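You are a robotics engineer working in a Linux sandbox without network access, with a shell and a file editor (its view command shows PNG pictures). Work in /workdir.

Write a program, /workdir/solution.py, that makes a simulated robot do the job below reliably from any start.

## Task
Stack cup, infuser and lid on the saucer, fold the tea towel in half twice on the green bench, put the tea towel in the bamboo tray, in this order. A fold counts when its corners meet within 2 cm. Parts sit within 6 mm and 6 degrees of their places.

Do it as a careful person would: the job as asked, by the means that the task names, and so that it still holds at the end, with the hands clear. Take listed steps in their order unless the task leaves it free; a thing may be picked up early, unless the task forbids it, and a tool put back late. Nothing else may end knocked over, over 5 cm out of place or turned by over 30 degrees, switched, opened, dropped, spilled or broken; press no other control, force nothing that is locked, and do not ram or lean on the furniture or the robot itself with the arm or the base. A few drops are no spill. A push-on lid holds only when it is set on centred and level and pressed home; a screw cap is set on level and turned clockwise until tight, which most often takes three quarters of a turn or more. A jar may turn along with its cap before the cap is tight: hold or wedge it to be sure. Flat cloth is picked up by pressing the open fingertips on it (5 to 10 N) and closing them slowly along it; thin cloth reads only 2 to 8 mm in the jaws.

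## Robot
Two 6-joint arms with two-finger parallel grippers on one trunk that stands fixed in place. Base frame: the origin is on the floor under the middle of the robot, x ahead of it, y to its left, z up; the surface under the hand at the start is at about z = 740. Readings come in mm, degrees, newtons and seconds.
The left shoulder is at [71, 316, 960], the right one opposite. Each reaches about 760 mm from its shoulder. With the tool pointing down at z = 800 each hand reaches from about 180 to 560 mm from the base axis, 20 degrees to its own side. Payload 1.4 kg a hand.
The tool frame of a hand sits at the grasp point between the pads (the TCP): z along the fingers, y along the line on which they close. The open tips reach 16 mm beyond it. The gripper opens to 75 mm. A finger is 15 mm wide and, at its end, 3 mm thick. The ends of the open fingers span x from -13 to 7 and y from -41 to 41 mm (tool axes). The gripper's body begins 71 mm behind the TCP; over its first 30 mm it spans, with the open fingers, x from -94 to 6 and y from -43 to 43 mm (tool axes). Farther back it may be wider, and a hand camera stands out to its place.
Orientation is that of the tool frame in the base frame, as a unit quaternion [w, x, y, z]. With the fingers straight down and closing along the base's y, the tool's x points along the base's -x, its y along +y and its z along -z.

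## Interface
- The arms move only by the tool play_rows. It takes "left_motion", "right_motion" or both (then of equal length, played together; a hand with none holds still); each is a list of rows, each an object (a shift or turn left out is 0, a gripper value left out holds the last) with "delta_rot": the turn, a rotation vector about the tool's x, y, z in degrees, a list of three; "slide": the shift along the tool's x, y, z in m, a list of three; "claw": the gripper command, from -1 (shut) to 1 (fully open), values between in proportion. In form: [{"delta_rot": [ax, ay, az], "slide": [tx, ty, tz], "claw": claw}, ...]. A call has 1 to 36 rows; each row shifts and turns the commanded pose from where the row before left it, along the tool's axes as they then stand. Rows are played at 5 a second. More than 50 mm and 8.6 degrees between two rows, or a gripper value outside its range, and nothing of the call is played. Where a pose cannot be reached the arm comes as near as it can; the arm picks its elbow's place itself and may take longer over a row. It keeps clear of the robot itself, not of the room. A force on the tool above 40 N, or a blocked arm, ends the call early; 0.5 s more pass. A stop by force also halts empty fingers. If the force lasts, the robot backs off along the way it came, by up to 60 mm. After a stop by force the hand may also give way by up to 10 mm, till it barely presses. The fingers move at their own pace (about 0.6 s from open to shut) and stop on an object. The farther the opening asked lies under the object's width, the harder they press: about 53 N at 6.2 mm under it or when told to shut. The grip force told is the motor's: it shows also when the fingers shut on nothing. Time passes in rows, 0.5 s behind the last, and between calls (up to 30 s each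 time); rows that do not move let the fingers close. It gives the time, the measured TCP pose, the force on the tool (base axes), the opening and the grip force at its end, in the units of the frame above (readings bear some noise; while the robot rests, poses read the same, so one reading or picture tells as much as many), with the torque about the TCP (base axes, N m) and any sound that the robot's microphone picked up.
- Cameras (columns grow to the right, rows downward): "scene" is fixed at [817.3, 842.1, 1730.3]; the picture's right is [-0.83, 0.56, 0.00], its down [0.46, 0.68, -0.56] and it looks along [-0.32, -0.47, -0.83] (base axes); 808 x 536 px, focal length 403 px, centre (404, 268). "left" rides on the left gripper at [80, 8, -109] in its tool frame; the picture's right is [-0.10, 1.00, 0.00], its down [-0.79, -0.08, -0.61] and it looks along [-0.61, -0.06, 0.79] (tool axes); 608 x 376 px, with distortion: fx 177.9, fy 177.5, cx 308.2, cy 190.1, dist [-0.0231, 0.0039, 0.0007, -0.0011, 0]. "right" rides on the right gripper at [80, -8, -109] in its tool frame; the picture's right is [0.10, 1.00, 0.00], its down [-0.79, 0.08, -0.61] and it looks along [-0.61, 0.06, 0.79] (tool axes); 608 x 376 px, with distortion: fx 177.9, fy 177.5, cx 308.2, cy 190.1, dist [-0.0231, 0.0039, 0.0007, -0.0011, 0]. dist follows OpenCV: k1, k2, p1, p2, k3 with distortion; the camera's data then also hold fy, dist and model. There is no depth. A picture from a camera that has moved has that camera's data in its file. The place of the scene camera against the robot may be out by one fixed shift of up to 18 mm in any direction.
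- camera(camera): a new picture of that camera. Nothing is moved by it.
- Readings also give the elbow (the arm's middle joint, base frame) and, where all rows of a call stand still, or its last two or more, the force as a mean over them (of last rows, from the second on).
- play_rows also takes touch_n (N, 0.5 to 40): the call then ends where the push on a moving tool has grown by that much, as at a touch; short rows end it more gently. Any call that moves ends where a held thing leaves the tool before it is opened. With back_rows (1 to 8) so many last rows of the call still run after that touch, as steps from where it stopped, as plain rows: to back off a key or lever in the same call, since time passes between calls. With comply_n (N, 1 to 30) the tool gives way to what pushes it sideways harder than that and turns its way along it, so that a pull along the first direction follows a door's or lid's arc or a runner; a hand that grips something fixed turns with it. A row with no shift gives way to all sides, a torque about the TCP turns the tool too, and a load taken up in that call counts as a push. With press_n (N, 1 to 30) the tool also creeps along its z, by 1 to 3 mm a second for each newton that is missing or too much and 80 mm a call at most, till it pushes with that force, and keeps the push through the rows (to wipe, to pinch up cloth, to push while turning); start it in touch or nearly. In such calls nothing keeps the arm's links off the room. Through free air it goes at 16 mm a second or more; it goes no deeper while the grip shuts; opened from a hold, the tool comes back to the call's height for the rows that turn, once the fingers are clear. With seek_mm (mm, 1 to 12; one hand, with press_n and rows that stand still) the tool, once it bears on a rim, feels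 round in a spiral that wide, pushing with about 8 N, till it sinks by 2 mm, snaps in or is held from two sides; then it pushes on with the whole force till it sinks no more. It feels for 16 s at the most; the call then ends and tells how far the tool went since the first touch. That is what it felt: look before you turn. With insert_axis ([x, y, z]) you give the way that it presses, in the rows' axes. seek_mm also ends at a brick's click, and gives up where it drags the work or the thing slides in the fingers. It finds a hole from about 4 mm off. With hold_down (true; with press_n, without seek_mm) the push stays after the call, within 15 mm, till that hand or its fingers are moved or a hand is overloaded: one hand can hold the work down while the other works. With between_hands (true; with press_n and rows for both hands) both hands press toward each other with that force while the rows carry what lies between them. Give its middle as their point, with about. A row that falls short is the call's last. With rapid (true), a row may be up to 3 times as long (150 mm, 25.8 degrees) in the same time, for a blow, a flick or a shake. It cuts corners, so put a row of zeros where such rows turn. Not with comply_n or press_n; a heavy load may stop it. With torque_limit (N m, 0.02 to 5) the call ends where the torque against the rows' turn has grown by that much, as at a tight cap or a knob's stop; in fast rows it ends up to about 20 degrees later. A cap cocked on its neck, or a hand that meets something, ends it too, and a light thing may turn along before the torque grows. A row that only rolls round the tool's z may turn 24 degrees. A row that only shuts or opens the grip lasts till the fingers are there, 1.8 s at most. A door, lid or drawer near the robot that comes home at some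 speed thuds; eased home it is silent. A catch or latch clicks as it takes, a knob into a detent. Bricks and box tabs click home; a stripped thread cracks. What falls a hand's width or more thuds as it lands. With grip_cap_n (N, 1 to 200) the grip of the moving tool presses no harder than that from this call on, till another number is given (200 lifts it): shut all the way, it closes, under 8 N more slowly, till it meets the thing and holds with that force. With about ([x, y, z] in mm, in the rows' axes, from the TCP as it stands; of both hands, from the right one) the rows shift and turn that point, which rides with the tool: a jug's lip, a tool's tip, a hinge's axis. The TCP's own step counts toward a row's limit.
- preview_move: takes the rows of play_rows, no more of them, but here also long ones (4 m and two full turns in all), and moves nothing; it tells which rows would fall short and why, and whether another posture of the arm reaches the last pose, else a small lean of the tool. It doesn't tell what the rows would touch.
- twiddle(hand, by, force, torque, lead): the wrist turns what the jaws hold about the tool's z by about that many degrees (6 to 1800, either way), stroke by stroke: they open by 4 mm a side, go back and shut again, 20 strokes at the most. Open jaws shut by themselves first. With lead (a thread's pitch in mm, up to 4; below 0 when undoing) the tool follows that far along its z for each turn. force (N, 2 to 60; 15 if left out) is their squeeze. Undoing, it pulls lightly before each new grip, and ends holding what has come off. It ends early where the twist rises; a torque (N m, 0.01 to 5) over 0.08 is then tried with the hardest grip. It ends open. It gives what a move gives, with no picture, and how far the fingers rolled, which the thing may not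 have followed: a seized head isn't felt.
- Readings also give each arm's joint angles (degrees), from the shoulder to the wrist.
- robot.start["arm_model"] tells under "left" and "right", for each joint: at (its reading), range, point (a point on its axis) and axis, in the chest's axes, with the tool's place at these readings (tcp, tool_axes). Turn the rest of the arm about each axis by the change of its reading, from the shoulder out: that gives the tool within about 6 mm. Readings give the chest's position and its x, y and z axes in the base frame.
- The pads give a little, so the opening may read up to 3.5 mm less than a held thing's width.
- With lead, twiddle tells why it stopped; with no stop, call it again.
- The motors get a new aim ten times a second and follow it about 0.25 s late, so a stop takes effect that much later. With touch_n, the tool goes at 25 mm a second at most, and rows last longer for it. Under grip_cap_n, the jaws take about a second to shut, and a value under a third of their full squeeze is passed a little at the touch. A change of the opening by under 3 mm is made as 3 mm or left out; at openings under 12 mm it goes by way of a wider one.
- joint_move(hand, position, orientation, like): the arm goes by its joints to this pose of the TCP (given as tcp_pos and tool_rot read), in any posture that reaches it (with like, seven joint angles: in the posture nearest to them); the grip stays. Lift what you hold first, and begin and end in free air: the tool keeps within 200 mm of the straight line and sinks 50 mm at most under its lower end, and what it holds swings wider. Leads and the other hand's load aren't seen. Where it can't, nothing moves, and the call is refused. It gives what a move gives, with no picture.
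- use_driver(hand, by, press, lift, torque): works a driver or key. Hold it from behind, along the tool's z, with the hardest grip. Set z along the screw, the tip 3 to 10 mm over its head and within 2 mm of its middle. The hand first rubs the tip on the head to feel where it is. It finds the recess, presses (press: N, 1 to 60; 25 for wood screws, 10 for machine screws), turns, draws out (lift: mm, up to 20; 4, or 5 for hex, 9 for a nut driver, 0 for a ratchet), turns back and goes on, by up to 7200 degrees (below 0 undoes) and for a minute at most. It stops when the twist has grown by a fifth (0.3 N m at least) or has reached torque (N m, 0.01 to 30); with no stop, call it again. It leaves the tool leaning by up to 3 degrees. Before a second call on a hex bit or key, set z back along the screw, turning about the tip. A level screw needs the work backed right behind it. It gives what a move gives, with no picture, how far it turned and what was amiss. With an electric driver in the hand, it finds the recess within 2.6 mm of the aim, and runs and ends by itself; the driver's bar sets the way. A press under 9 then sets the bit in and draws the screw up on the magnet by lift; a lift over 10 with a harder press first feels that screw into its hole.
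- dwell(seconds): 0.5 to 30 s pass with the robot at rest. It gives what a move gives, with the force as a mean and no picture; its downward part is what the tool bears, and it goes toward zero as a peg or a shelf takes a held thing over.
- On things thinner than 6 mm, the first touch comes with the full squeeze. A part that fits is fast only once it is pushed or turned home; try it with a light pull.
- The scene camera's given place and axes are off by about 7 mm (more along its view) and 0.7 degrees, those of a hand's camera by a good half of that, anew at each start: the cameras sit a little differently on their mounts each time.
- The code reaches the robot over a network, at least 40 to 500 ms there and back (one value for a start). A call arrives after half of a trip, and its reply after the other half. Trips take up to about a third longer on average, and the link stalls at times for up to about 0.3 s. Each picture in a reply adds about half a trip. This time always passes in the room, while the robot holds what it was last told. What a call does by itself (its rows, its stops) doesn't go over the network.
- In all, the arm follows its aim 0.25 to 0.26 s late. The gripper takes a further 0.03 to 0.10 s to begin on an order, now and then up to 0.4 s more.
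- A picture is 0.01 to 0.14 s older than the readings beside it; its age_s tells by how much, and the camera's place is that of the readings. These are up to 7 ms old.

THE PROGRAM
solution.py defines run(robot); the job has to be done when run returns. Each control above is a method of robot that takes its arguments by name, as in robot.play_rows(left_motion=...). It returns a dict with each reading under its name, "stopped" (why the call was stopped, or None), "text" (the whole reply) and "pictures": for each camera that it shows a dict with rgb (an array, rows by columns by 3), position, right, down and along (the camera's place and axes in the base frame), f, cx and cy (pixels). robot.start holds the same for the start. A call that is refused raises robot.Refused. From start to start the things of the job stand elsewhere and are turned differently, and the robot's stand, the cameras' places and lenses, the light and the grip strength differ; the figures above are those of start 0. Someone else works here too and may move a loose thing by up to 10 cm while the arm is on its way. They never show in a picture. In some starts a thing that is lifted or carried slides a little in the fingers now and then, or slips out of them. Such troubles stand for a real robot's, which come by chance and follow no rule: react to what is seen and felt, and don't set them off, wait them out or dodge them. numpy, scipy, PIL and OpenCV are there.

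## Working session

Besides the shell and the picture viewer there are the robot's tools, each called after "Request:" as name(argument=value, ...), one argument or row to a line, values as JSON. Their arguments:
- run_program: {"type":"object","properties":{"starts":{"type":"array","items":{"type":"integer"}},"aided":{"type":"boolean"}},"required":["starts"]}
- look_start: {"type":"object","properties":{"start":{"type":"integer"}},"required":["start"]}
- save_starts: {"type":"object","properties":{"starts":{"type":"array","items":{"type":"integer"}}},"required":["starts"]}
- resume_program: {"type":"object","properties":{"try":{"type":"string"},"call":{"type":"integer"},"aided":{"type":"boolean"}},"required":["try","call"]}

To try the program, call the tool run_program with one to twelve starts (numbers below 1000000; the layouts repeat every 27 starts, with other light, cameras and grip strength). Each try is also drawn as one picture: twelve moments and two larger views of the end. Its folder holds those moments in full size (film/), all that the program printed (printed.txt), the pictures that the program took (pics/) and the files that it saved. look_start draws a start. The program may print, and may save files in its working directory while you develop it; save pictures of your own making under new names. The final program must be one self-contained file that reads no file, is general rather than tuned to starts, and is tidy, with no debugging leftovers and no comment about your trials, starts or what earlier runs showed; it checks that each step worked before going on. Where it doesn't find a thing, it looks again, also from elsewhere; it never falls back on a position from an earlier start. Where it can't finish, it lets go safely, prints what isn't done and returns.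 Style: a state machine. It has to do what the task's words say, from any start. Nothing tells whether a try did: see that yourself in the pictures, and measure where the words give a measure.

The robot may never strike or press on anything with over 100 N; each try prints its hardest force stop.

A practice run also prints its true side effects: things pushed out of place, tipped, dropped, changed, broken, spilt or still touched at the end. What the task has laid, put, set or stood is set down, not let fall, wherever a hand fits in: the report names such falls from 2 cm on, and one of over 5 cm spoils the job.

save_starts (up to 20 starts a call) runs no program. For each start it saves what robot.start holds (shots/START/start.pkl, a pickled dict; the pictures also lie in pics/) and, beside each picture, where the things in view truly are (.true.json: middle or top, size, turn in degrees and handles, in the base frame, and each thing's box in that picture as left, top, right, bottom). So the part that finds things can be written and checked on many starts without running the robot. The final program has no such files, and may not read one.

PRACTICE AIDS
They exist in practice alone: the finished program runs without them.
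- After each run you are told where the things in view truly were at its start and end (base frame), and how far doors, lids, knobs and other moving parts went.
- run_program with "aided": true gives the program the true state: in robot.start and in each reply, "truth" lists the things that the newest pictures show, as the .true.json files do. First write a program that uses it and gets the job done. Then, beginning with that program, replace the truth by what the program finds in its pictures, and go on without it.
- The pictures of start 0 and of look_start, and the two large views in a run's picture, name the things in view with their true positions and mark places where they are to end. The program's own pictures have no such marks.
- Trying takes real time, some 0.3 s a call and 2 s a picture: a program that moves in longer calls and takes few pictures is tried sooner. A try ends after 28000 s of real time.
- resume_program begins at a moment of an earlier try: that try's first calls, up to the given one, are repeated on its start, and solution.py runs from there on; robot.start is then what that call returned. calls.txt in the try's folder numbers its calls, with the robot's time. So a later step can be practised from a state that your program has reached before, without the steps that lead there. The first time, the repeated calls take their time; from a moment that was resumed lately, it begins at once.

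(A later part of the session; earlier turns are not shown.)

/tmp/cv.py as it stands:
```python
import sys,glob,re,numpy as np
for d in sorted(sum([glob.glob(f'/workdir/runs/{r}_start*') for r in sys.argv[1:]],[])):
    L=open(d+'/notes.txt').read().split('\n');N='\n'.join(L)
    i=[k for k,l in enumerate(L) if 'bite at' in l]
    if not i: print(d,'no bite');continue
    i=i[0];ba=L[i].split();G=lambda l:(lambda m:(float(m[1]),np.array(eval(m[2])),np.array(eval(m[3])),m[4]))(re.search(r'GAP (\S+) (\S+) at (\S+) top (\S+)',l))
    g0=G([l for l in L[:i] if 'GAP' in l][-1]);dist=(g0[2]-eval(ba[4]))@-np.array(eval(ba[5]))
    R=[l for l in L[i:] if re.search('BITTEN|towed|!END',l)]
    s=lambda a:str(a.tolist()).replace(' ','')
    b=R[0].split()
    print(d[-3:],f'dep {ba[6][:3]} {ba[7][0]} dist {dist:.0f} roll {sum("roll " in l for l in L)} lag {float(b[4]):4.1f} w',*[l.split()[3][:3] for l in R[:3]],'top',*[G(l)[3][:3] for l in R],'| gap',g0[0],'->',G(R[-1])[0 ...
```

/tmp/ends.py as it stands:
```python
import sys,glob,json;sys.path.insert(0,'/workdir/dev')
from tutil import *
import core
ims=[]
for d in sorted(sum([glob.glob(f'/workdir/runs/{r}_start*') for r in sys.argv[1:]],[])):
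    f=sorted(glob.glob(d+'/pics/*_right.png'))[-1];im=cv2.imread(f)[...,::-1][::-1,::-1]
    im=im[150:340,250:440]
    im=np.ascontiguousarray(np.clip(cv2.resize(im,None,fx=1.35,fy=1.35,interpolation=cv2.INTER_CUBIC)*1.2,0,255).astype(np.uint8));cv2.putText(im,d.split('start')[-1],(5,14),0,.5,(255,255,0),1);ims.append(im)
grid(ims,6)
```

```bash
cd /workdir; python3 /tmp/cv.py 158; python3 /tmp/lp.py 158; grep -vE "station|tray |easing|way " runs/158_start347/notes.txt | cut -c1-190 | sed -n '4,75p'; grep -n -i "force\|stopp" runs/158_start347/calls.txt | head; tail -8 runs/158_start346/notes.txt | cut -c1-200; python3 /tmp/ends.py 158
```

```text
336 dep 164 T dist 114 roll 4 lag  3.9 w 9.7 3.4 3.5 top 769 812 783 770 | gap 12.4 -> 15.1 y0 [-5,-1,4,1] dy [0,1,0,0] [2,-4,1,2] [6,-9,1,3] x [-4,0,4,-1] [-4,2,3,0] mv [0,-7]
337 dep 180 F dist 107 roll 4 lag  8.6 w 5.2 4.4 4.8 top 782 814 787 763 | gap 16.6 -> 12.3 y0 [-7,1,4,3] dy [1,-1,0,-1] [2,-1,-1,-1] [4,-5,0,0] x [-6,0,6,1] [-5,-3,6,2] mv [-1,-4]
338 dep 175 F dist 120 roll 3 lag  2.9 w 10. 10. 10. top 761 808 773 768 | gap 15.9 -> 18.8 y0 [-8,1,4,2] dy [2,0,-1,0] [4,-9,3,4] [7,-12,3,4] x [-5,-1,5,1] [-4,-3,5,2] mv [3,-9]
339 dep 164 T dist 112 roll 4 lag  4.9 w 8.0 3.6 3.6 top 763 809 778 764 | gap 15.9 -> 8.4 y0 [-7,1,5,0] dy [1,0,0,1] [0,0,0,1] [4,0,-3,0] x [-5,-1,4,1] [-3,-3,3,2] mv [1,1]
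340 dep 163 T dist 118 roll 3 lag  0.6 w 9.9 3.5 3.8 top 768 809 780 769 | gap 13.7 -> 11.8 y0 [-8,1,4,2] dy [2,-1,-1,0] [2,0,0,0] [4,-6,1,1] x [-3,0,3,1] [-4,-2,3,2] mv [2,-10]
341 dep 164 T dist 114 roll 3 lag  5.7 w 4.2 4.0 4.0 top 767 806 782 767 | gap 17.1 -> 14.5 y0 [-9,3,4,3] dy [1,-4,1,1] [2,-6,1,1] [8,-7,-2,-1] x [-6,0,5,0] [-1,-7,6,3] mv [0,-4]
342 dep 164 T dist 112 roll 3 lag  2.4 w 10. 9.0 9.0 top 770 815 777 770 | gap 11.2 -> 18.6 y0 [-5,1,4,1] dy [1,-1,0,0] [4,-10,3,3] [6,-12,2,3] x [-3,-3,3,2] [-2,-6,5,4] mv [2,-9]
343 dep 174 F dist 111 roll 3 lag  3.1 w 9.9 9.3 9.3 top 762 810 773 769 | gap 12.4 -> 17.2 y0 [-5,2,3,1] dy [1,-3,1,1] [2,-5,2,1] [6,-8,0,1] x [-4,-2,5,1] [-2,-9,5,5] mv [-4,0]
344 dep 173 F dist 120 roll 3 lag  1.4 w 9.9 9.1 9.1 top 760 810 771 767 | gap 13.4 -> 15.0 y0 [-6,1,5,1] dy [1,-1,-1,0] [2,-5,1,2] [7,-9,-1,2] x [-4,-1,3,1] [-3,-5,5,4] mv [-2,1]
345 dep 164 T dist 109 roll 4 lag  9.7 w 7.6 4.6 4.8 top 766 809 775 767 | gap 16.8 -> 18.8 y0 [-9,3,5,2] dy [3,-7,2,2] [4,-10,3,3] [8,-14,1,3] x [-5,-2,4,3] [-4,-4,4,3] mv [1,-7]
346 dep 164 T dist 115 roll 3 lag  2.9 w 3.6 3.6 3.6 top 779 818 782 777 | gap 21.1 -> 18.8 y0 [-8,0,3,4] dy [1,0,-1,0] [2,0,-1,0] [3,2,-3,-2] x [-10,4,8,-1] [-10,1,8,0] mv [4,-9]
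/workdir/runs/158_start347 no bite
158_339 in -1.1 dz -1.6 side -4.51 n 5 M 0.31 w [3.4, 3.6] [3.4, 3.4] dr 29.88 gap 17.1 d[163,160]
158_343 in -1.1 dz 0.2 side -4.03 n 4 M 0.10 w [3.8, 3.5] [3.5, 3.5] dr 29.48 gap 13.2 d[158,154]
158_345 in -0.8 dz -1.4 side -4.49 n 3 M -0.03 w [4.2, 3.5] [4.1, 3.4] dr 30.32 gap 17.1 d[158,153]
158_344 in -0.7 dz -0.3 side -4.27 n 7 M -0.08 w [4.0, 3.2] [3.6, 3.0] dr 31.93 gap 14.2 d[160,154]
158_338 in -0.4 dz -1.2 side -4.24 n 1 M -0.19 w [4.0, 4.8] [3.6, 4.8] dr 30.40 gap 14.7 d[160,153]
158_341 in -0.3 dz -0.6 side -4.51 n 3 M -0.20 w [3.4, 3.4] [3.4, 3.4] dr 29.59 gap 17.3 d[159,159]
158_340 in -0.1 dz 1.0 side -4.21 n 3 M 0.12 w [4.1, 3.8] [3.8, 3.5] dr 30.54 gap 14.2 d[159,151]
158_346 in 0.3 dz -0.0 side -5.26 n 1 M -0.09 w [2.6, 5.0] [2.0, 5.0] dr 28.78 gap 22.2 d[161,162]
158_336 in 0.5 dz -1.6 side -4.1 n 2 M 0.12 w [3.9, 3.5] [3.8, 3.4] dr 30.48 gap 13.8 d[163,158]
158_337 in 0.6 dz -0.8 side -4.57 n 1 M 0.06 w [3.6, 3.6] [3.6, 3.2] dr 30.40 gap 16.6 d[161,155]
158_342 in 0.6 dz -1.5 side -4.59 n 1 M 0.34 w [3.8, 4.5] [3.5, 4.5] dr 30.35 gap 11.7 d[164,158]
158_347 in 3.6 dz -1.4 side -7.95 n 7 M 0.20 w [1.5, 2.5] None dr 15.47 gap - d[312,311]
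158_347 in 7.9 dz -0.4 side -6.19 n 7 M 0.13 w [2.3, 2.7] None dr 16.45 gap - d[317,302]
[10 5] state check_towel
[10 5] state slide_towel
[10 5] slide [-54.4,12.9,0.0] 0
[15 7] towel [509,-143] yaw -0.1 d[308,307] w[459,458] || err [[0,-1],[-3,2],[-1,2],[5,3]] top 752.0
[21 13] pressed [-0.3,-1.1,0.2] [-0.1,0.5,1.2]
[23 16] state find_towel
[28 18] towel [469,-137] yaw -0.5 d[316,316] w[456,451] || err [[-2,-1],[0,4],[0,0],[-1,-1]] top 743.0
[28 18] !FOUND 0 [469,-137] yaw -0.5 d[316,316] w[456,451] || [[309,-363,741],[625,-367,741],[629,88,741],[314,93,743]] top 743.0
[29 18] state check_towel
[29 18] state first_fold
[34 22] towel [469,-136] yaw -0.7 d[317,316] w[455,456] || err [[-1,3],[0,2],[0,3],[0,2]] top 743.0
[39 28] pressed [1.0,-0.4,1.7] [4.5,0.4,4.0]
[43 40] PINCHED [2.3,1.9] [2.3,-1.9] 38.77 [475,-137] yaw -0.0 d[319,317] w[414,419] || err [[-2,2],[1,2],[1,1],[2,-1]] top 758.0
[61 47] hang [2.3,1.9]
[73 65] ledge -4.93 -2.50 [399.9,-7.1,764.5] [638.3,-96.2,761.3]
[77 67] ledge -4.50 -1.06 [403.8,-3.0,763.6] [639.1,-93.1,764.1]
[81 69] ledge -3.84 -0.00 [405.0,-0.5,763.6] [639.5,-90.6,764.1]
[84 70] ledge -2.93 1.20 [405.7,2.5,763.5] [641.2,-87.9,764.3]
[88 72] ledge -0.65 2.04 [406.6,5.4,764.1] [642.0,-85.8,763.5]
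[91 72] ledge 1.84 2.18 [407.6,7.9,763.7] [643.5,-83.1,764.4]
[95 74] ledge 5.28 4.01 [408.8,10.6,764.0] [644.7,-79.1,764.7]
[98 75] ledge 6.48 4.87 [408.8,10.7,764.1] [645.8,-77.7,763.8]
[102 80] state find_towel
[107 82] towel [494,-110] yaw -21.8 d[315,316] w[204,236] || HALF [-14,-36,11] [1,6,1] yaw -25.5 at [[338,-128,741],[598,-276,741]] top 760.0
[107 82] !FOUND 1 [494,-110] yaw -21.8 d[315,316] w[204,236] || HALF [-14,-36,11] [1,6,1] yaw -25.5 at [[338,-128,741],[598,-276,741]] top 760.0
[108 82] state check_towel
[108 82] state second_fold
[113 86] towel [495,-110] yaw -22.8 d[323,323] w[195,229] || HALF [-14,-36,11] [1,6,1] yaw -25.5 at [[338,-128,741],[598,-277,741]] top 760.0
[113 86] side left -7.95 [533.5,-16.9,740.0]
[113 86] side right -7.61 [457.4,-207.2,740.0]
[119 93] pressed [2.5,-5.4,-1.0] [4.0,1.3,0.2]
[120 93] corner -1.67 [459.3,-212.8,740.7] 0.48 -0.42 11.60 12.70
[126 98] pressed [0.6,-3.8,-1.1] [4.4,1.7,0.7]
[127 98] corner -0.29 [459.1,-213.6,740.9] 0.47 -0.32 12.20 12.50
[133 104] pressed [-0.1,-4.4,-1.4] [0.5,0.5,0.5]
[134 104] corner 2.88 [454.7,-215.2,740.5] 0.26 -0.26 9.90 13.30
[140 110] pressed [-1.9,-4.2,-1.4] [2.2,0.1,0.7]
[141 110] corner 0.78 [457.4,-213.6,740.8] 0.38 -0.37 11.10 12.80
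[147 116] pressed [-2.2,-3.3,-1.5] [3.2,1.4,0.9]
[148 116] corner -0.75 [458.7,-211.6,740.9] 0.41 -0.40 11.80 13.50
[152 121] pressed [1.2,-4.2,-0.6] [3.0,-0.1,1.0]
[153 121] corner -0.31 [458.3,-213.6,741.1] 0.40 -0.36 11.30 13.60
[158 126] pressed [1.2,-4.4,-1.4] [3.5,0.8,0.9]
[159 126] corner -0.07 [458.7,-212.8,741.0] 0.37 -0.47 11.90 12.90
[159 126] level 0.37 -0.47
[160 127] level 0.43 -0.44
[162 140] !EMPTY 1.50 || HALF [16,-44,0] [1,7,1] yaw -28.1 at [[344,-124,741],[591,-285,741]] top 765.0
[171 149] pressed [4.0,1.9,1.6]
[172 149] corner -2.00 [459.2,-211.7,741.7] 0.21 -0.36 12.90 14.20
[177 154] pressed [4.0,0.8,1.3]
[178 154] corner -0.61 [458.6,-214.5,741.3] 0.20 -0.45 11.60 14.20
[178 154] level -0.45
[179 155] level -0.25
[184 164] PINCHED [1.5,2.5] [-15.3,14.0] 15.47 [502,-118] yaw -26.1 d[302,314] w[192,222] || HALF [22,-52,0] [-9,1,2] yaw -30.0 at [[343,-117,741],[586,-288,741]] top 768.0
[187 178] state find_towel
[192 181] towel [501,-120] yaw -23.0 d[312,311] w[211,231] || HALF [17,-57,0] [-7,1,2] yaw -28.7 at [[343,-114,741],[599,-287,741]] top 765.0
[192 181] !FOUND 1 [501,-120] yaw -23.0 d[312,311] w[211,231] || HALF [17,-57,0] [-7,1,2] yaw -28.7 at [[343,-114,741],[599,-287,741]] top 765.0
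[193 181] state check_towel
[193 181] state second_fold
[198 185] towel [500,-120] yaw -23.2 d[316,314] w[202,218] || HALF [17,-57,0] [-7,1,2] yaw -28.7 at [[344,-114,741],[599,-287,741]] top 765.0
[198 185] side left -6.19 [546.9,-27.7,740.0]
[198 185] side right 0.06 [457.2,-214.8,740.0]
[204 191] pressed [0.6,-7.8,-0.7] [2.9,1.7,1.6]
[205 191] corner -4.20 [460.3,-212.8,741.7] 0.25 -0.33 8.70 12.30
[210 197] pressed [-0.5,-7.1,-0.8] [3.1,-0.4,0.6]
[211 197] corner 0.20 [459.2,-218.0,740.7] 0.27 -0.32 8.80 12.90
[216 202] pressed [2.7,-9.2,-0.6] [3.2,0.6,0.1]
[217 202] corner 0.06 [459.5,-216.8,740.4] 0.28 -0.35 10.10 13.90
[222 207] pressed [0.6,-8.6,-0.5] [1.4,0.2,0.7]
[223 207] corner 0.56 [457.5,-217.3,740.7] 0.27 -0.36 9.30 11.90
[229 213] pressed [-0.1,-7.0,-1.1] [4.5,1.4,0.8]
[230 213] corner -1.03 [461.1,-215.8,740.9] 0.21 -0.33 10.30 13.00
[197 241] towel [381,-386] yaw -14.8 d[230,247] w[114,159] || GAP 18.8 [[-10,-5,-2],[1,2,2],[8,0,0],[0,2,-1]] at [507,-328,748] top 777.0
[197 241] !FOUND 2 [381,-386] yaw -14.8 d[230,247] w[114,159] || GAP 18.8 [[-10,-5,-2],[1,2,2],[8,0,0],[0,2,-1]] at [507,-328,748] top 777.0
[198 241] state check_tray
[198 241] state find_towel
[203 245] tray [436,-375] yaw -0.3 d[188,189] w[220,225]
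[203 245] towel [383,-377] yaw -18.6 d[230,246] w[158,154] || GAP 18.8 [[-10,-5,-2],[1,2,2],[8,0,0],[0,2,-1]] at [507,-328,748] top 777.0
[203 245] !FOUND 2 [383,-377] yaw -18.6 d[230,246] w[158,154] || GAP 18.8 [[-10,-5,-2],[1,2,2],[8,0,0],[0,2,-1]] at [507,-328,748] top 777.0
[204 245] state check_tray
```

View /tmp/a.png

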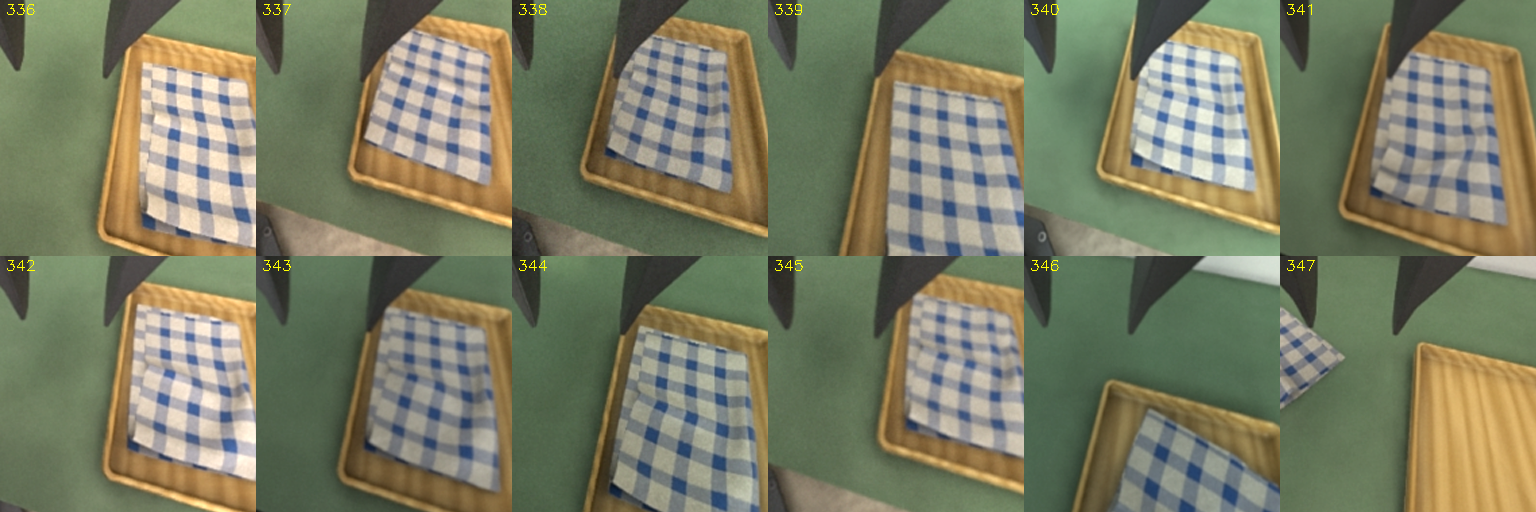

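```bash
cd /workdir; wc -l src/*.py; cat src/g_towel.py
```

```text
   208 src/a_geometry.py
   401 src/b_pictures.py
   170 src/c_parts.py
   128 src/d_outlines.py
   222 src/e_body.py
   279 src/f_stack.py
   567 src/g_towel.py
   138 src/h_job.py
  2113 total


# ---------------------------------------------------------------------------- folding

PINCH_OPENING, PINCH_PRESS = 48.0, 7.5
PINCH_INSET, SLACK = 35.0, 35.0
# The least that the jaws read: on a good pinch of the towel, by its folds, and on any cloth.
PINCHED, THINNEST = (0.8, 2.0, 1.5), 0.5
NEAREST_HEM, SPINE_Y = 294.0, 40.0
SWING_TIME = 2.5
LEDGE, TUCKED = 4.8, (-6.0, 7.0)
SECOND_SKEW, PINCH_ROLL = 3.0, {"left": 0.1, "right": 0.4}
SPINE_TILT, SPINE_INSET = 22, 1.0
LEDGE_TILT, LEDGE_INSET, LEDGE_PRESS = 28, 2.6, 11.0
RUN_UP, TURN_SPAN, TURN_OPENING, TURN_PRESS = 80.0, 83.0, 12.0, 4.0
LEVEL_MOMENT, LEVEL_ROLL = 0.2, 0.25
THICKNESS = 4.0
BITE_FROM_HEM, BITE_LIMITS, BITE_OPENING, BITE_PRESS = 122.0, (38.0, 56.0), 66.0, 12.0
BITE_HEIGHTS, PINNING_MOMENT = THICKNESS - 0.7 * np.arange(7), 0.15
TOW_END = 56.0

# Stations of a crease on its way down: how far before its end, how high, and the hands' lean.
# The first arc goes back a little once the lower layer has touched, which leaves that one flat.
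FIRST_ARC = ((235, 258, 0), (203, 230, 0), (170, 218, 0), (220, 221, 0), (202, 193, 0),
             (140, 150, 0), (75, 95, 0), (42, 50, 0), (30, 24, 0))
SECOND_ARC = ((209, 167, 0), (185, 135, 4), (120, 99, 16), (75, 52, 32), (50, 26, 40),
              (20, 22, 40), (0, 6, 40))
# Stations of the folded towel's crease: how far past the tray's side, and how high.
TOW_ARC = ((-70, 45), (-20, 60), (30, 60), (80, 50))

# How the first fold may be laid, the best first: turned, with a lean, farther out, farther right.
FIRST_WAYS = sorted(product(range(-15, -46, -6), (0, 12, 24), (0, 25, 50, 75), (0, 25, 50)),
                    key=lambda way: np.dot(way, (-1, 1.5, 0.3, 0.3)))
# How the folded towel may be turned, the best first: off the tray's middle, farther back from the
# tray, and with the left hand's yaw and tilt.
TURN_WAYS = sorted(product((0, 20, 40, 60), range(0, 241, 40), (50, 70, 90), (20, 5)),
                   key=lambda way: np.dot(way, (3, 0.5, 1, -1)))
# How a hand may depart from the axes wished for it, the least first.
LEANS = sorted(product(range(-60, 61, 4), range(-32, 33, 4)),
               key=lambda lean: np.abs(lean) @ (0.4, 1) + 1e-3 * np.dot(lean, lean))
SKEWS = sorted(product(range(0, 21, 2), range(-18, 19, 3)),
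               key=lambda skew: np.abs(skew) @ (0.5, 1))


def on_tips(point, height, R):
    """The tool's pose with its fingertips so high over a place."""
    return Pose(at(point, height) - TIP * R[:, 2], R)


def tips(pose):
    return pose.apply([0, 0, TIP])


def raised(poses, height):
    return {hand: pose.shifted(height * UP) for hand, pose in poses.items()}


def direct(poses):
    return {hand: [pose] for hand, pose in poses.items()}


def stretch(paths, stations):
    """Some stations of each hand's path."""
    return {hand: [path[k] for k in stations] for hand, path in paths.items()}


class Folder:
    """Folds the towel: both hands lift each fold by the ends of its crease and lay it down.

    The first fold leaves a narrow ledge of the lower layer uncovered, so that the second pinch
    gets hold of that layer too."""

    def __init__(self, body, stacker):
        self.body, self.stacker = body, stacker
        self.towel = self.tray = self.grasps = self.crease = None
        self.size = np.zeros(2)
        self.folds = 0
        self.confirmed = False

    @property
    def bench_edge(self):
        return self.body.calibration.bench.p[0] - BENCH_HALF[0]

    @property
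    def near_hem(self):
        """How near the towel may lie: on the bench, and with room for a hand beside the trunk."""
        return max(self.bench_edge + 15, NEAREST_HEM)

    @property
    def lane(self):
        """From where to where the bench is free between the tray and the saucer."""
        return self.tray.corners[:, 1].max(), self.stacker.where[SAUCER].p[1] - SAUCER.radius

    def blocks(self):
        if self.tray is None:
            return self.stacker.blocks()
        half = np.ptp(self.tray.corners, axis=0)[:2] / 2
        return self.stacker.blocks() + [Block(self.tray.middle, half, 0.0, BENCH_Z + TRAY_HEIGHT)]

    def look(self, *names):
        pictures = [self.body.look(name) for name in names or (*HANDS, "scene")]
        for part, pose in self.stacker.where.items():
            part.hide(pictures, pose)
        return pictures

    def find_towel(self, pictures):
        towel = Outline.find(pictures, self.body.calibration.bench, "cloth", 1.0, "blue")
        if towel is None:
            raise Trouble("the towel is not to be seen")
        self.towel = towel
        note("towel", towel)

    def find_tray(self, pictures):
        tray = Outline.find(pictures, self.body.calibration.bench, "wood", TRAY_HEIGHT)
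        if tray is None:
            raise Trouble("the tray is not to be seen")
        self.tray = tray
        note("tray", tray)

    def survey(self, ahead=0.0):
        """Find the towel and the tray from above."""
        middle = 0.5 * self.body.calibration.bench.p[1] - 30
        self.body.travel({hand: self.reaching(hand, [310 + ahead, middle + 220 * SIDE[hand]], 220,
                                              pointing_down(-10 * SIDE[hand]), towards(0))
                          for hand in HANDS}, self.blocks(), PINCH_OPENING)
        pictures, was = self.look(), self.towel
        self.find_tray(pictures)
        self.find_towel(pictures)
        self.confirmed = was is not None and norm(self.towel.corners - was.corners).max() < 8
        if not self.folds and self.towel.size.prod() > self.size.prod():
            self.size = self.towel.size

    def look_again(self):
        """Take new pictures, and make sure that the towel has stayed where it was."""
        pictures = self.look()
        if not (self.confirmed or self.towel.stays(pictures, 2.0)):
            raise Trouble("the towel is not where it was")
        if not self.tray.stays(pictures, TRAY_HEIGHT):
            raise Trouble("the tray is not where it was")
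        self.towel = self.towel.fit(pictures, "cloth", 1.0, 5.0)
        note("towel", self.towel)
        return dict(zip(HANDS, pictures))

    def reaching(self, hand, point, height, R, axis):
        """The pose in reach that is nearest to the one wished.

        It leans about the given axis rather than across it."""
        for about, across in LEANS:
            lean = turn(about * axis) @ turn(across * np.cross(axis, UP))
            pose = on_tips(point, height, lean @ R)
            if self.body.reaches(hand, pose, 24.0 if height < 30 else 12.0):
                return pose
        raise Trouble(f"a place is out of the {hand} hand's reach")

    def touches(self, hand, point, yaw, tilt, room=-3.0):
        """The poses in reach with both fingertips on a point; the nearest to the wish first."""
        for more, skew in SKEWS:
            pose = on_tips(point, 0, pointing_down(yaw + skew, tilt + more))
            if (self.body.reaches(hand, pose)
                    and room_for(hand, pose, PINCH_OPENING, self.stacker.blocks()) > room):
                yield pose

    def touching(self, hand, point, yaw, tilt):
        for pose in self.touches(hand, point, yaw, tilt):
            return pose
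        raise Trouble(f"the towel is out of the {hand} hand's reach")

    def press(self, poses, force=PINCH_PRESS):
        """Set the open fingertips on the cloth. Returns the options that keep them pressed."""
        body = self.body
        body.lead(direct(raised(poses, 16)))
        body.settle(raised(poses, 14))
        body.move(direct(raised(poses, 5)), speed=40)
        down = unit(sum(-UP @ pose.R for pose in poses.values()))
        pressing = {"press_n": force, "insert_axis": down.tolist()}
        body.play({hand: [{}] * 6 for hand in poses}, **pressing)
        note("pressed", *(body.pose(hand).p - pose.p for hand, pose in poses.items()))
        return pressing

    def shift_needed(self):
        """How the spread towel has to move for both hands to get at its middle line."""
        towel, (right, left) = self.towel, self.lane
        shift = self.near_hem - towel.point(-1, 0)[0]
        half = np.ptp(towel.corners[:, 1]) / 2 + 12
        goal = min(max(np.clip(towel.middle[1], -90, 50), right + half), left - half)
        aside = goal - towel.middle[1]
        needed = not -35 < shift < 7 or towel.middle[1] < -130 and aside > 20
        return needed * np.array([shift + 8 * np.sign(shift), aside, 0.0])

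    def slide(self, shift):
        """Draw the towel over the bench, with the fingertips pressed on its leading side."""
        body, ahead = self.body, 0.8 * np.sign(shift[0])
        for tilt in range(0, 46, 3):
            poses = {}
            for hand in HANDS:
                point = self.towel.point(ahead, 0.6 * SIDE[hand])
                poses[hand] = on_tips(point, 0, pointing_down(bearing(hand, point), tilt))
            if all(body.reaches(hand, pose.shifted(way), 20) for hand, pose in poses.items()
                   for way in (0 * UP, 50 * UP, shift, shift + 50 * UP)):
                break
        note("slide", shift, tilt)
        body.travel(raised(poses, 50), self.blocks(), PINCH_OPENING)
        self.look_again()
        pressing = self.press(poses)
        ways = {hand: shift + [0, 7 * SIDE[hand], 0] for hand in HANDS}
        body.move({hand: [body.pose(hand).shifted(share * ways[hand]) for share in (0.5, 1)]
                   for hand in HANDS}, speed=50, **pressing)
        body.step({hand: 50 * UP for hand in HANDS})

    def laying(self, way, end, yaw, arc, leans):
        """The hands' ways from their pinch: up till the towel hangs free, and down along an arc.

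        None if they are out of reach, or too near to something."""
        middle, axis = sum(map(tips, self.grasps.values())) / 2, np.cross(UP, way)
        stations = [(middle, 60, 0, 0.2), (middle, arc[0][1] - 50, 0, 1)]
        stations += [(end - before * way, height, lean, 1) for before, height, lean in arc]
        paths, blocks = {hand: [] for hand in HANDS}, self.blocks()
        for (place, height, lean, squared), (hand, grasp) in product(stations, self.grasps.items()):
            spin = rot_z(squared * (yaw - self.towel.yaw))
            offset = spin @ (tips(grasp) - middle)
            R = turn((lean + leans[hand] * (height > 60)) * axis) @ spin @ grasp.R
            try:
                pose = self.reaching(hand, place + offset + unit(offset), height, R, axis)
            except Trouble:
                return None
            if min(block.gaps(balls(hand, pose, 0.0)).min() for block in blocks) < 3:
                return None
            paths[hand].append(pose)
        return paths

    def first_ways(self):
        """Ways to lay the first fold so that its spine comes within the left hand's reach."""
        right, left = self.lane
        for yaw, lean, out, aside in FIRST_WAYS:
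            way, (x, y, _) = towards(89 + yaw), (rectangle(self.size / 2) @ rot_z(yaw).T).max(0)
            end = np.array([max(NEAREST_HEM + self.size[0] / 2 + out, self.bench_edge + 10 + x),
                            min(max(SPINE_Y, right + 25 + y), left - 135) - aside, 0])
            if (end[1] - y > right
                    and any(self.touches("left", end + 15 * way, yaw - 90, SPINE_TILT, 10.0))):
                note("way", yaw, lean, out, aside)
                yield way, end, yaw, FIRST_ARC, {"left": lean, "right": 0}

    def second_ways(self):
        """Ways to lay the second fold toward the robot."""
        y = max(sum(map(tips, self.grasps.values()))[1] / 2, self.lane[0] + 160)
        for aside, out in product((0, -40, 40), (45, 65, 25, 85, 105)):
            end = [self.near_hem + out, y + aside, 0]
            yield towards(180 + SECOND_SKEW), end, 0, SECOND_ARC, {"left": 0, "right": 0}

    def plan_laying(self, ways):
        """The first of these ways of laying down that the arms get through, and its paths."""
        for way, *how in ways:
            paths = self.laying(way, *how)
            if paths and self.body.can(paths):
                note("easing", heading(way), how[0], how[3], *([np.degrees(np.arcsin(-p.R[:, 2] @ way)) for p in paths[h]] for h in HANDS))
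                return way, paths
        raise Trouble("the arms would be in each other's way")

    def holds(self, hands, thickness=THINNEST):
        return min(map(self.body.opening, hands)) >= thickness

    def check_pinch(self, poses, pressing, way, surplus):
        """Make sure that the shut fingers have drawn in both sides of every layer, and that the
        side toward way is longer by the surplus."""
        body, towel = self.body, self.towel
        sides = np.sign((towel.corners - towel.middle) @ way)
        expected = Outline(towel.corners - 17 * sides[:, None] * way)
        seen = expected.fit(self.look(), "cloth", 1.0, 12.0)
        drawn = sides @ (towel.corners - seen.corners) @ way / 2
        off = [2 * (seen.middle - tips(body.pose(hand))) @ way - surplus for hand in HANDS]
        note("PINCHED", [body.opening(hand) for hand in HANDS], off, drawn, seen)
        if not self.holds(HANDS, PINCHED[self.folds]) or drawn < 16 or max(map(abs, off)) > 40:
            body.grip(HANDS, PINCH_OPENING, 10.0, **pressing)
            raise Trouble("the pinch did not take the towel well")
        self.towel = seen
        self.grasps = {hand: on_tips(tips(body.pose(hand)), 0, poses[hand].R) for hand in HANDS}

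    def pinch_first(self):
        """Pinch up a crease a little to the right of the middle, with one hand behind the other."""
        body, share = self.body, 1 - 2 * PINCH_INSET / self.size[0]
        places = {"left": (-share, -SLACK / self.size[1]), "right": (share, -SLACK / self.size[1])}
        poses = {hand: self.touching(hand, self.towel.point(*places[hand]), self.towel.yaw, tilt)
                 for hand, tilt in zip(HANDS, (25, 32))}
        beside = {hand: tips(pose) + [0, 45 * SIDE[hand], 0] for hand, pose in poses.items()}
        body.travel({hand: self.reaching(hand, beside[hand], 85, pose.R, towards(0))
                     for hand, pose in poses.items()}, self.blocks(), PINCH_OPENING)
        for hand, picture in self.look_again().items():
            seen = self.towel.fit([picture], "cloth", 1.0, 4.0)
            poses[hand] = on_tips(seen.point(*places[hand]), 0, poses[hand].R)
        pressing = self.press(poses)
        body.grip(HANDS, 0, 10.0, **pressing)
        self.check_pinch(poses, pressing, self.towel.side(0, -1)[1], SLACK)

    def ledge(self, picture, origin, inward):
        """How far the lower layer stands out from under the top one; None if that can't be seen."""
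        self.tray.hide(picture, TRAY_HEIGHT)
        edge = cross_section(picture, origin, inward)[0]
        check = None if edge is None else cross_section(picture, origin + edge * inward, inward)[1]
        return None if check is None else (check - FIRST_CHECK + 10) % CHECK_PERIOD - 10

    def side_seen(self, picture, origin, inward):
        """How far inward of a point near it the towel's side lies."""
        self.tray.hide(picture, TRAY_HEIGHT)
        edge = cross_section(picture, origin, inward)[0]
        if edge is None:
            raise Trouble("the towel's side is not in view")
        return edge

    def lift(self, paths):
        """Lift the pinched towel, and make sure that both hands still hold it."""
        self.body.lead(paths, speed=120)
        note("hang", [self.body.opening(hand) for hand in HANDS])
        if not self.holds(HANDS):
            raise Trouble("the towel has slipped from a hand")

    def release(self, way):
        body = self.body
        body.grip(HANDS, 26)
        body.step({hand: 6 * way + 25 * UP for hand in HANDS})
        self.grasps, self.crease = None, way
        self.folds += 1
        body.withdraw()

    def put_down(self):
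        """Lower the hands that hold the towel, and let go of it."""
        body, hands, self.grasps = self.body, list(self.grasps), None
        body.move({hand: [on_tips(tips(body.pose(hand)), TRAY_HEIGHT + 5, body.pose(hand).R)]
                   for hand in hands}, speed=80)
        body.grip(hands, PINCH_OPENING)

    def ledges(self, way):
        """The ledge behind each hand that holds the first crease, where it can be seen."""
        found = {}
        for hand, picture in zip(HANDS, self.look(*HANDS)):
            origin = at(tips(self.body.pose(hand)), 0) - (self.size[1] - SLACK - 30) / 2 * way
            ledge = self.ledge(picture, origin + 8 * SIDE[hand] * np.cross(way, UP), way)
            if ledge is not None:
                found[hand] = ledge
        note("ledge", *map(found.get, HANDS), *(tips(self.body.pose(hand)) for hand in HANDS))
        return found

    def lower(self, paths):
        """Lay the hanging towel down, slowly and from rest as each of its layers comes to touch."""
        for k in range(3, len(FIRST_ARC) + 2):
            if k in (3, 6):
                self.body.rest(SWING_TIME)
            self.body.lead(stretch(paths, [k]), speed=40 if k < 7 else 100)
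            note("station", *(tips(self.body.pose(hand)) for hand in HANDS))

    def lay_first(self):
        """Lay the towel down folded, and draw its top layer on until the ledge shows under it.

        If the top layer's side has come down tucked under, lift the towel and lay it anew."""
        way, paths = self.plan_laying(self.first_ways())
        self.lift(stretch(paths, (0, 1, 2)))
        for lifts_left in (2, 1, 0):
            self.lower(paths)
            ledges = self.ledges(way)
            if not lifts_left or all(TUCKED[0] < ledge < TUCKED[1] for ledge in ledges.values()):
                break
            note("!TUCKED")
            self.lift(stretch(paths, (10, 9, 8, 7, 6, 2)))
        goals = {hand: path[-1] for hand, path in paths.items()}
        for _ in range(13):
            widths = list(ledges.values())
            if not widths or np.mean(widths) > LEDGE and min(widths) > LEDGE - 2:
                break
            for hand in HANDS:
                if ledges.get(hand, 0.0) < LEDGE:
                    goals[hand] = goals[hand].shifted(3 * way)
            self.body.settle(goals, 0.7, 2)
            ledges = self.ledges(way)
        self.release(way)

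    def pinch_second(self):
        """Pinch up the middle of the half towel: on its spine, and on its open side's ledge."""
        body, towel = self.body, self.towel
        poses = {"left": self.touching("left", towel.point(0, 1), towel.yaw - 90, SPINE_TILT),
                 "right": self.touching("right", towel.point(0, -1), towel.yaw + 90, LEDGE_TILT)}
        body.travel(raised(poses, 50), self.blocks(), PINCH_OPENING)
        insets = {"left": SPINE_INSET, "right": 0.0}
        for hand, picture in self.look_again().items():
            origin, inward = self.towel.fit([picture], "cloth", 1.0, 4.0).side(0, SIDE[hand])
            edge = self.side_seen(picture, origin, inward)
            note("side", hand, edge, origin)
            R = turn(-PINCH_ROLL[hand] * inward) @ poses[hand].R
            poses[hand] = Pose(origin + (edge + insets[hand]) * inward - R @ FINGERTIP[0], R)
        pressing = self.press_ledge(poses, inward, LEDGE_INSET)
        body.grip(HANDS, 0, 10.0, **pressing)
        for deeper in (1.0, 2.0):
            if not self.holds(["right"], PINCHED[1]):
                note("!EMPTY", body.opening("left"))
                body.step({"right": 14 * UP})
                body.grip(["right"], PINCH_OPENING, 24.0)
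                again = self.press_ledge({"right": poses["right"]}, inward, LEDGE_INSET + deeper)
                body.grip(["right"], 0, 10.0, **again)
        self.check_pinch(poses, pressing, -self.towel.ahead, 0.0)

    def press_ledge(self, poses, inward, inset):
        """Press the hands on the towel, with the lowest corners of the right one's fingertips so
        far inward of its side. Returns the options that keep them pressed."""
        body = self.body
        for tolerance in np.linspace(0.8, 1.4, 7):
            pressing = self.press(poses, LEDGE_PRESS)
            picture, corner = self.look("right")[0], body.pose("right").apply(FINGERTIP[0])
            picture.pose = picture.pose.shifted((BENCH_Z + 1 - corner[2]) * UP)
            off = self.side_seen(picture, at(corner, 0), inward) + inset
            note("corner", off, corner, *(np.array(body.state[h + "_moment"]) @ inward for h in HANDS), *(body.state[h + "_wrist_force"][2] for h in HANDS))
            astray = [(body.pose(hand).p - poses[hand].p) @ inward for hand in poses if hand == "left"]
            if max(map(abs, [off, *np.multiply(astray, 0.7)])) < tolerance:
                break
            poses["right"] = poses["right"].shifted(0.8 * off * inward)
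        self.level(list(poses), inward, pressing)
        return pressing

    def level(self, hands, axis, pressing):
        """Roll the pressed hands about an axis until both fingertips of each bear alike."""
        body = self.body
        for _ in range(2):
            moments = np.array([axis @ body.state[hand + "_moment"] for hand in hands])
            note("level", *moments)
            angles = LEVEL_ROLL * np.sign(moments) * (abs(moments) > LEVEL_MOMENT)
            if not angles.any():
                return
            rolls = {hand: angle * axis @ body.pose(hand).R for hand, angle in zip(hands, angles)}
            body.play({hand: [{"delta_rot": rolls[hand].tolist()}, {}, {}] for hand in hands},
                      **pressing)

    def lay_second(self):
        """Lay the half towel down folded, and draw its layers taut."""
        way, paths = self.plan_laying(self.second_ways())
        self.lift(stretch(paths, (0, 1, 2)))
        self.body.lead(stretch(paths, (3, 4, 5, 6)), speed=100)
        self.body.lead(stretch(paths, (7, 8)), speed=70)
        self.release(way)

    def lies_neatly(self):
        """Whether the towel's sides are about as long as its folds should make them."""
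        size = self.size / ((1, 1), (1, 2), (2, 2))[self.folds]
        if self.folds == 2 and self.towel.size[0] > self.towel.size[1]:
            size = size[::-1]
        return abs(np.r_[self.towel.depths - size[0], self.towel.widths - size[1]]).max() < 55

    def bite_pose(self, inner, out, R, opening, height):
        """The tool's pose with one fingertip on top of the towel, so much higher than the other."""
        lean = turn(min(20, heading([opening + 3, height])) * np.cross(UP, out))
        return on_tips(inner, THICKNESS, lean @ R).shifted(opening / 2 * lean @ out)

    def turning(self, goal, about, yaw, tilt):
        """The fingertips' ways as they turn the folded towel and bring its middle to a goal.

        None if they are out of reach, or too near to something."""
        start, out = self.towel.middle, heading(self.towel.facing(self.crease)[1])
        paths = {hand: [] for hand in HANDS}
        for share, hand in product(np.linspace(0, 1, 9), HANDS):
            facing = out + share * about
            aside = (TURN_SPAN + 2 * share) * towards(facing - 90 * SIDE[hand])
            point = start + share * (goal - start) + aside
            R = pointing_down(facing + yaw, tilt) if hand == "left" else pointing_down(facing + 180)
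            try:
                axis = towards(bearing(hand, point) + 90)
                pose = self.reaching(hand, point, THICKNESS, R, axis)
            except Trouble:
                return None
            room = room_for(hand, pose, TURN_OPENING, self.stacker.blocks())
            if pose.R[2, 2] > -0.87 or room < 10:
                return None
            paths[hand].append(pose)
        return paths

    def plan_turning(self):
        """The first way of turning the crease toward the tray that the arms get through."""
        wall, inward = self.tray.side(0, 1)
        about = wrap(heading(inward) - heading(self.towel.facing(self.crease)[1]))
        nearer = np.sign((self.towel.middle - wall) @ self.tray.ahead) * self.tray.ahead
        for off, back, yaw, tilt in TURN_WAYS:
            goal = wall - (self.size[0] / 4 + RUN_UP + back) * inward + off * nearer
            paths = self.turning(goal, about, yaw, tilt)
            if paths and self.body.can({hand: [path[0].shifted(50 * UP)] + path
                                        for hand, path in paths.items()}):
                note("turn", about, off, back, yaw, tilt, goal)
                return paths
        raise Trouble("the towel can't be turned where it lies")

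    def line_up(self):
        """Turn the folded towel under both hands' fingertips, until its crease faces the tray."""
        body, paths = self.body, self.plan_turning()
        starts = {hand: path[0] for hand, path in paths.items()}
        body.travel(raised(starts, 50), self.blocks(), TURN_OPENING)
        self.look_again()
        pressing = self.press(starts, TURN_PRESS)
        self.crease = unit(self.crease + self.tray.side(0, 1)[1])
        body.move({hand: [pose.shifted((body.pose(hand).p - path[0].p) * UP) for pose in path[1:]]
                   for hand, path in paths.items()}, speed=50, spin=25, **pressing)
        body.withdraw()

    def lined_up(self):
        """Whether the towel's crease lies before the tray's side."""
        (wall, inward), (edge, out) = self.tray.side(0, 1), self.towel.facing(self.crease)
        note("lined", (wall - edge) @ inward, (wall - edge) @ self.tray.ahead, heading(out))
        return abs(wrap(heading(out) - heading(inward))) < 25 and (wall - edge) @ inward > 25

    def pin(self, inner, out, R):
        """Press the right hand on, and lift its outer fingertip until the inner one bears on the
        towel. Returns the options that keep it pressed, and how far the tips then lie apart in
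        height."""
        body = self.body
        poses = [self.bite_pose(inner, out, R, BITE_OPENING, height) for height in BITE_HEIGHTS]
        pressing = self.press({"right": poses[0].shifted(2 * UP)}, BITE_PRESS)
        for height, start, end in zip(BITE_HEIGHTS[1:], poses, poses[1:]):
            body.play({"right": [row(start, end), {}, {}]}, **pressing)
            note("roll", height, body.state["right_moment"][0])
            if np.cross(UP, out) @ body.state["right_moment"] > PINNING_MOMENT:
                break
        return pressing, height

    def bite(self):
        """Take the middle of the crease, where all layers are wrapped in one.

        One fingertip pins the layers, and the other sweeps the crease up against it."""
        body, hand = self.body, "right"
        edge, out = self.towel.facing(self.crease)
        R = self.touching(hand, edge, heading(out) + 90, 0).R
        above = self.bite_pose(edge - 50 * out, out, R, BITE_OPENING, THICKNESS).shifted(70 * UP)
        body.travel({hand: above}, self.blocks(), BITE_OPENING)
        picture = self.look_again()[hand]
        edge = self.towel.fit([picture], "cloth", 5.0, 4.0).facing(out)[0]
        depth = (edge - self.towel.facing(-out)[0]) @ out
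        inner = edge - np.clip(depth - BITE_FROM_HEM, *BITE_LIMITS) * out
        note("bite at", inner, out, depth, depth < 169)
        pressing, height = self.pin(inner, out, R)
        for _ in range(5):
            widths = np.linspace(body.opening(hand), 0, 1 + max(2, int(body.opening(hand) / 4)))
            poses = [self.bite_pose(inner, out, R, max(width, 6), height) for width in widths]
            rows = list(map(row, poses, poses[1:], widths[1:])) + [{}] * 2
            if not body.play({hand: rows}, **pressing):
                break
        note("!BITTEN", body.opening(hand), (tips(body.pose(hand)) - inner) @ out - 3)
        if not self.holds([hand], PINCHED[2]):
            body.grip([hand], 50, 10.0)
            raise Trouble("the fingers did not take the towel's crease")
        self.grasps, self.crease = {hand: on_tips(inner, 0, R)}, out

    def put_in_tray(self):
        """Draw the towel by its crease over the tray's side, and lay it down within."""
        body, hand = self.body, "right"
        start, (wall, way) = tips(self.grasps[hand]), self.tray.side(0, 1)
        R = rot_z(heading(way) - heading(self.crease)) @ self.grasps[hand].R
        end = self.tray.middle + TOW_END * way
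        stations = [(wall + past * way, height) for past, height in TOW_ARC]
        stations = [(start + 4 * way, 16), *stations, (end - 25 * way, 32), (end, 12)]
        path = [self.reaching(hand, *station, R, np.cross(UP, way)) for station in stations]
        for leg in (path[:3], path[3:]):
            body.lead({hand: leg}, speed=80)
            note("!towed", body.opening(hand))
            if not self.holds([hand]):
                raise Trouble("the towel has slipped from the hand")
        body.grip([hand], 36, 12.0)
        self.grasps = None
        body.step({hand: -50 * body.pose(hand).R[:, 2]}, 120)
        body.step({hand: 70 * UP})
        note("!END")

    def room_in_tray(self):
        """How far the folded towel keeps within the tray's sides; below zero where it is out."""
        off = (self.towel.middle - self.tray.middle) @ rot_z(self.tray.yaw)
        return min(self.tray.size / 2 - abs(off[:2]) - self.size[::-1] / 4)
```

```bash
cd /workdir; cat src/h_job.py; cat dev/build.py; ls; ls runs 2>/dev/null | tail -3
```

```text
# ---------------------------------------------------------------------------- the job

STEPS = STACKING, FOLDING, PUTTING = (
    "stack the tea set", "fold the towel twice", "put the towel in the tray")
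TRIES = 6
LOOKOUTS = ((300, 980, 0, 0), (400, 950, 15, 28), (350, 1000, -20, 15), (330, 930, 35, 20))


class Job:
    """The state machine: each state does one step, checks it and returns the next state."""

    def __init__(self, robot):
        self.body = Body(robot)
        self.stacker = Stacker(self.body)
        self.folder = Folder(self.body, self.stacker)
        self.counts = Counter()
        self.done = set()

    def once_more(self, what, limit=TRIES):
        """Count a repetition of something, and tell whether it is still within its limit."""
        key = what, self.stacker.stacked, self.folder.folds
        self.counts[key] += 1
        return self.counts[key] < limit

    def run(self, state):
        while state:
            note("state", state.__name__)
            try:
                state = state()
            except (Trouble, self.body.robot.Refused) as trouble:
                print(f"{state.__name__}: {trouble}")
                state = self.recover()
        for step in STEPS:
            print("done:" if step in self.done else "not done:", step)

    def recover(self):
        """Let go of what is held. Returns the state that looks anew, or None to give up."""
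        try:
            if self.stacker.held is not None:
                self.stacker.put_back()
            if self.folder.grasps is not None:
                self.folder.put_down()
            low = [hand for hand in HANDS if self.body.pose(hand).p[2] < BENCH_Z + 150]
            self.body.withdraw(low)
        except (Trouble, self.body.robot.Refused) as trouble:
            print("could not let go:", trouble)
            return None
        if not self.once_more("trouble"):
            return None
        return self.find_parts if self.stacker.stacked < len(STACK) else self.find_towel

    def look_out(self, x, z, yaw, tilt):
        poses = {hand: Pose(np.array([x, 300 * side, z]), pointing_down(yaw * side, tilt))
                 for hand, side in SIDE.items()}
        self.body.travel(poses, self.folder.blocks(), FULL_OPENING)
        return [self.body.look(hand) for hand in HANDS]

    def find_parts(self):
        first = self.counts["trouble", self.stacker.stacked, 0]
        pictures = [self.body.look("scene")]
        for k in (first, first + 1):
            pictures += self.look_out(*LOOKOUTS[k % len(LOOKOUTS)])[:1]
        self.stacker.find_all(pictures)
        return self.take_part

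    def take_part(self):
        self.stacker.take()
        return self.seat_part

    def seat_part(self):
        self.stacker.seat()
        return self.check_part

    def check_part(self):
        if not self.stacker.sits_well():
            if not self.once_more("seat", 2):
                raise Trouble(f"the {self.stacker.base.name} does not sit well")
            self.stacker.stacked -= 1
        if self.stacker.stacked < len(STACK):
            return self.take_part
        self.done.add(STACKING)
        return self.find_towel

    def find_towel(self):
        folder = self.folder
        folder.survey(30.0 * self.counts["trouble", len(STACK), folder.folds])
        note("!FOUND", folder.folds, folder.towel)
        at_tray = folder.folds == 2 and folder.room_in_tray() > -140
        return self.check_tray if at_tray else self.check_towel

    def check_towel(self):
        folder = self.folder
        if not folder.lies_neatly():
            raise Trouble("the towel does not lie neatly")
        if folder.folds == 0:
            misplaced = folder.shift_needed().any() and self.once_more("slide", 4)
            return self.slide_towel if misplaced else self.first_fold
        if folder.folds == 1:
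            return self.second_fold
        self.done.add(FOLDING)
        askew = not folder.lined_up() and self.once_more("turn", 3)
        return self.turn_towel if askew else self.move_towel

    def slide_towel(self):
        self.folder.slide(self.folder.shift_needed())
        return self.find_towel

    def first_fold(self):
        self.folder.pinch_first()
        self.folder.lay_first()
        return self.find_towel

    def second_fold(self):
        self.folder.pinch_second()
        self.folder.lay_second()
        return self.find_towel

    def turn_towel(self):
        self.folder.line_up()
        return self.find_towel

    def move_towel(self):
        self.folder.bite()
        self.folder.put_in_tray()
        return self.find_towel

    def check_tray(self):
        if self.folder.room_in_tray() < -5:
            raise Trouble("the towel lies across the tray's side")
        self.done.add(PUTTING)
        return None


def run(robot):
    job = Job(robot)
    job.run(job.find_parts)
import glob,sys,re
src=''.join(open(f).read() for f in sorted(glob.glob('/workdir/src/[a-z]_*.py')))
open('/workdir/dev/core.py','w').write(src+'\nfrom hooks import note\n')
if len(sys.argv)>1:
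    import ast
    lines=src.split('\n');drop=set()
    for n in ast.walk(ast.parse(src)):
        if isinstance(n,ast.Expr) and isinstance(n.value,ast.Call) and getattr(n.value.func,'id','')=='note': drop|=set(range(n.lineno-1,n.end_lineno))
    open('/workdir/solution.py','w').write('\n'.join(l for i,l in enumerate(lines) if i not in drop))
dev
pics
runs
shots
solution.py
src
start0
158_start345
158_start346
158_start347
```

```bash
cd /workdir; tail -120 runs/158_start347/printed.txt | cut -c1-260
```

```text
VARIANT 
second_fold: the pinch did not take the towel well
second_fold: the pinch did not take the towel well
second_fold: the towel is out of the left hand's reach
second_fold: the towel is out of the left hand's reach
second_fold: the towel is out of the left hand's reach
second_fold: the towel is out of the left hand's reach
done: stack the tea set
not done: fold the towel twice
not done: put the towel in the tray
```

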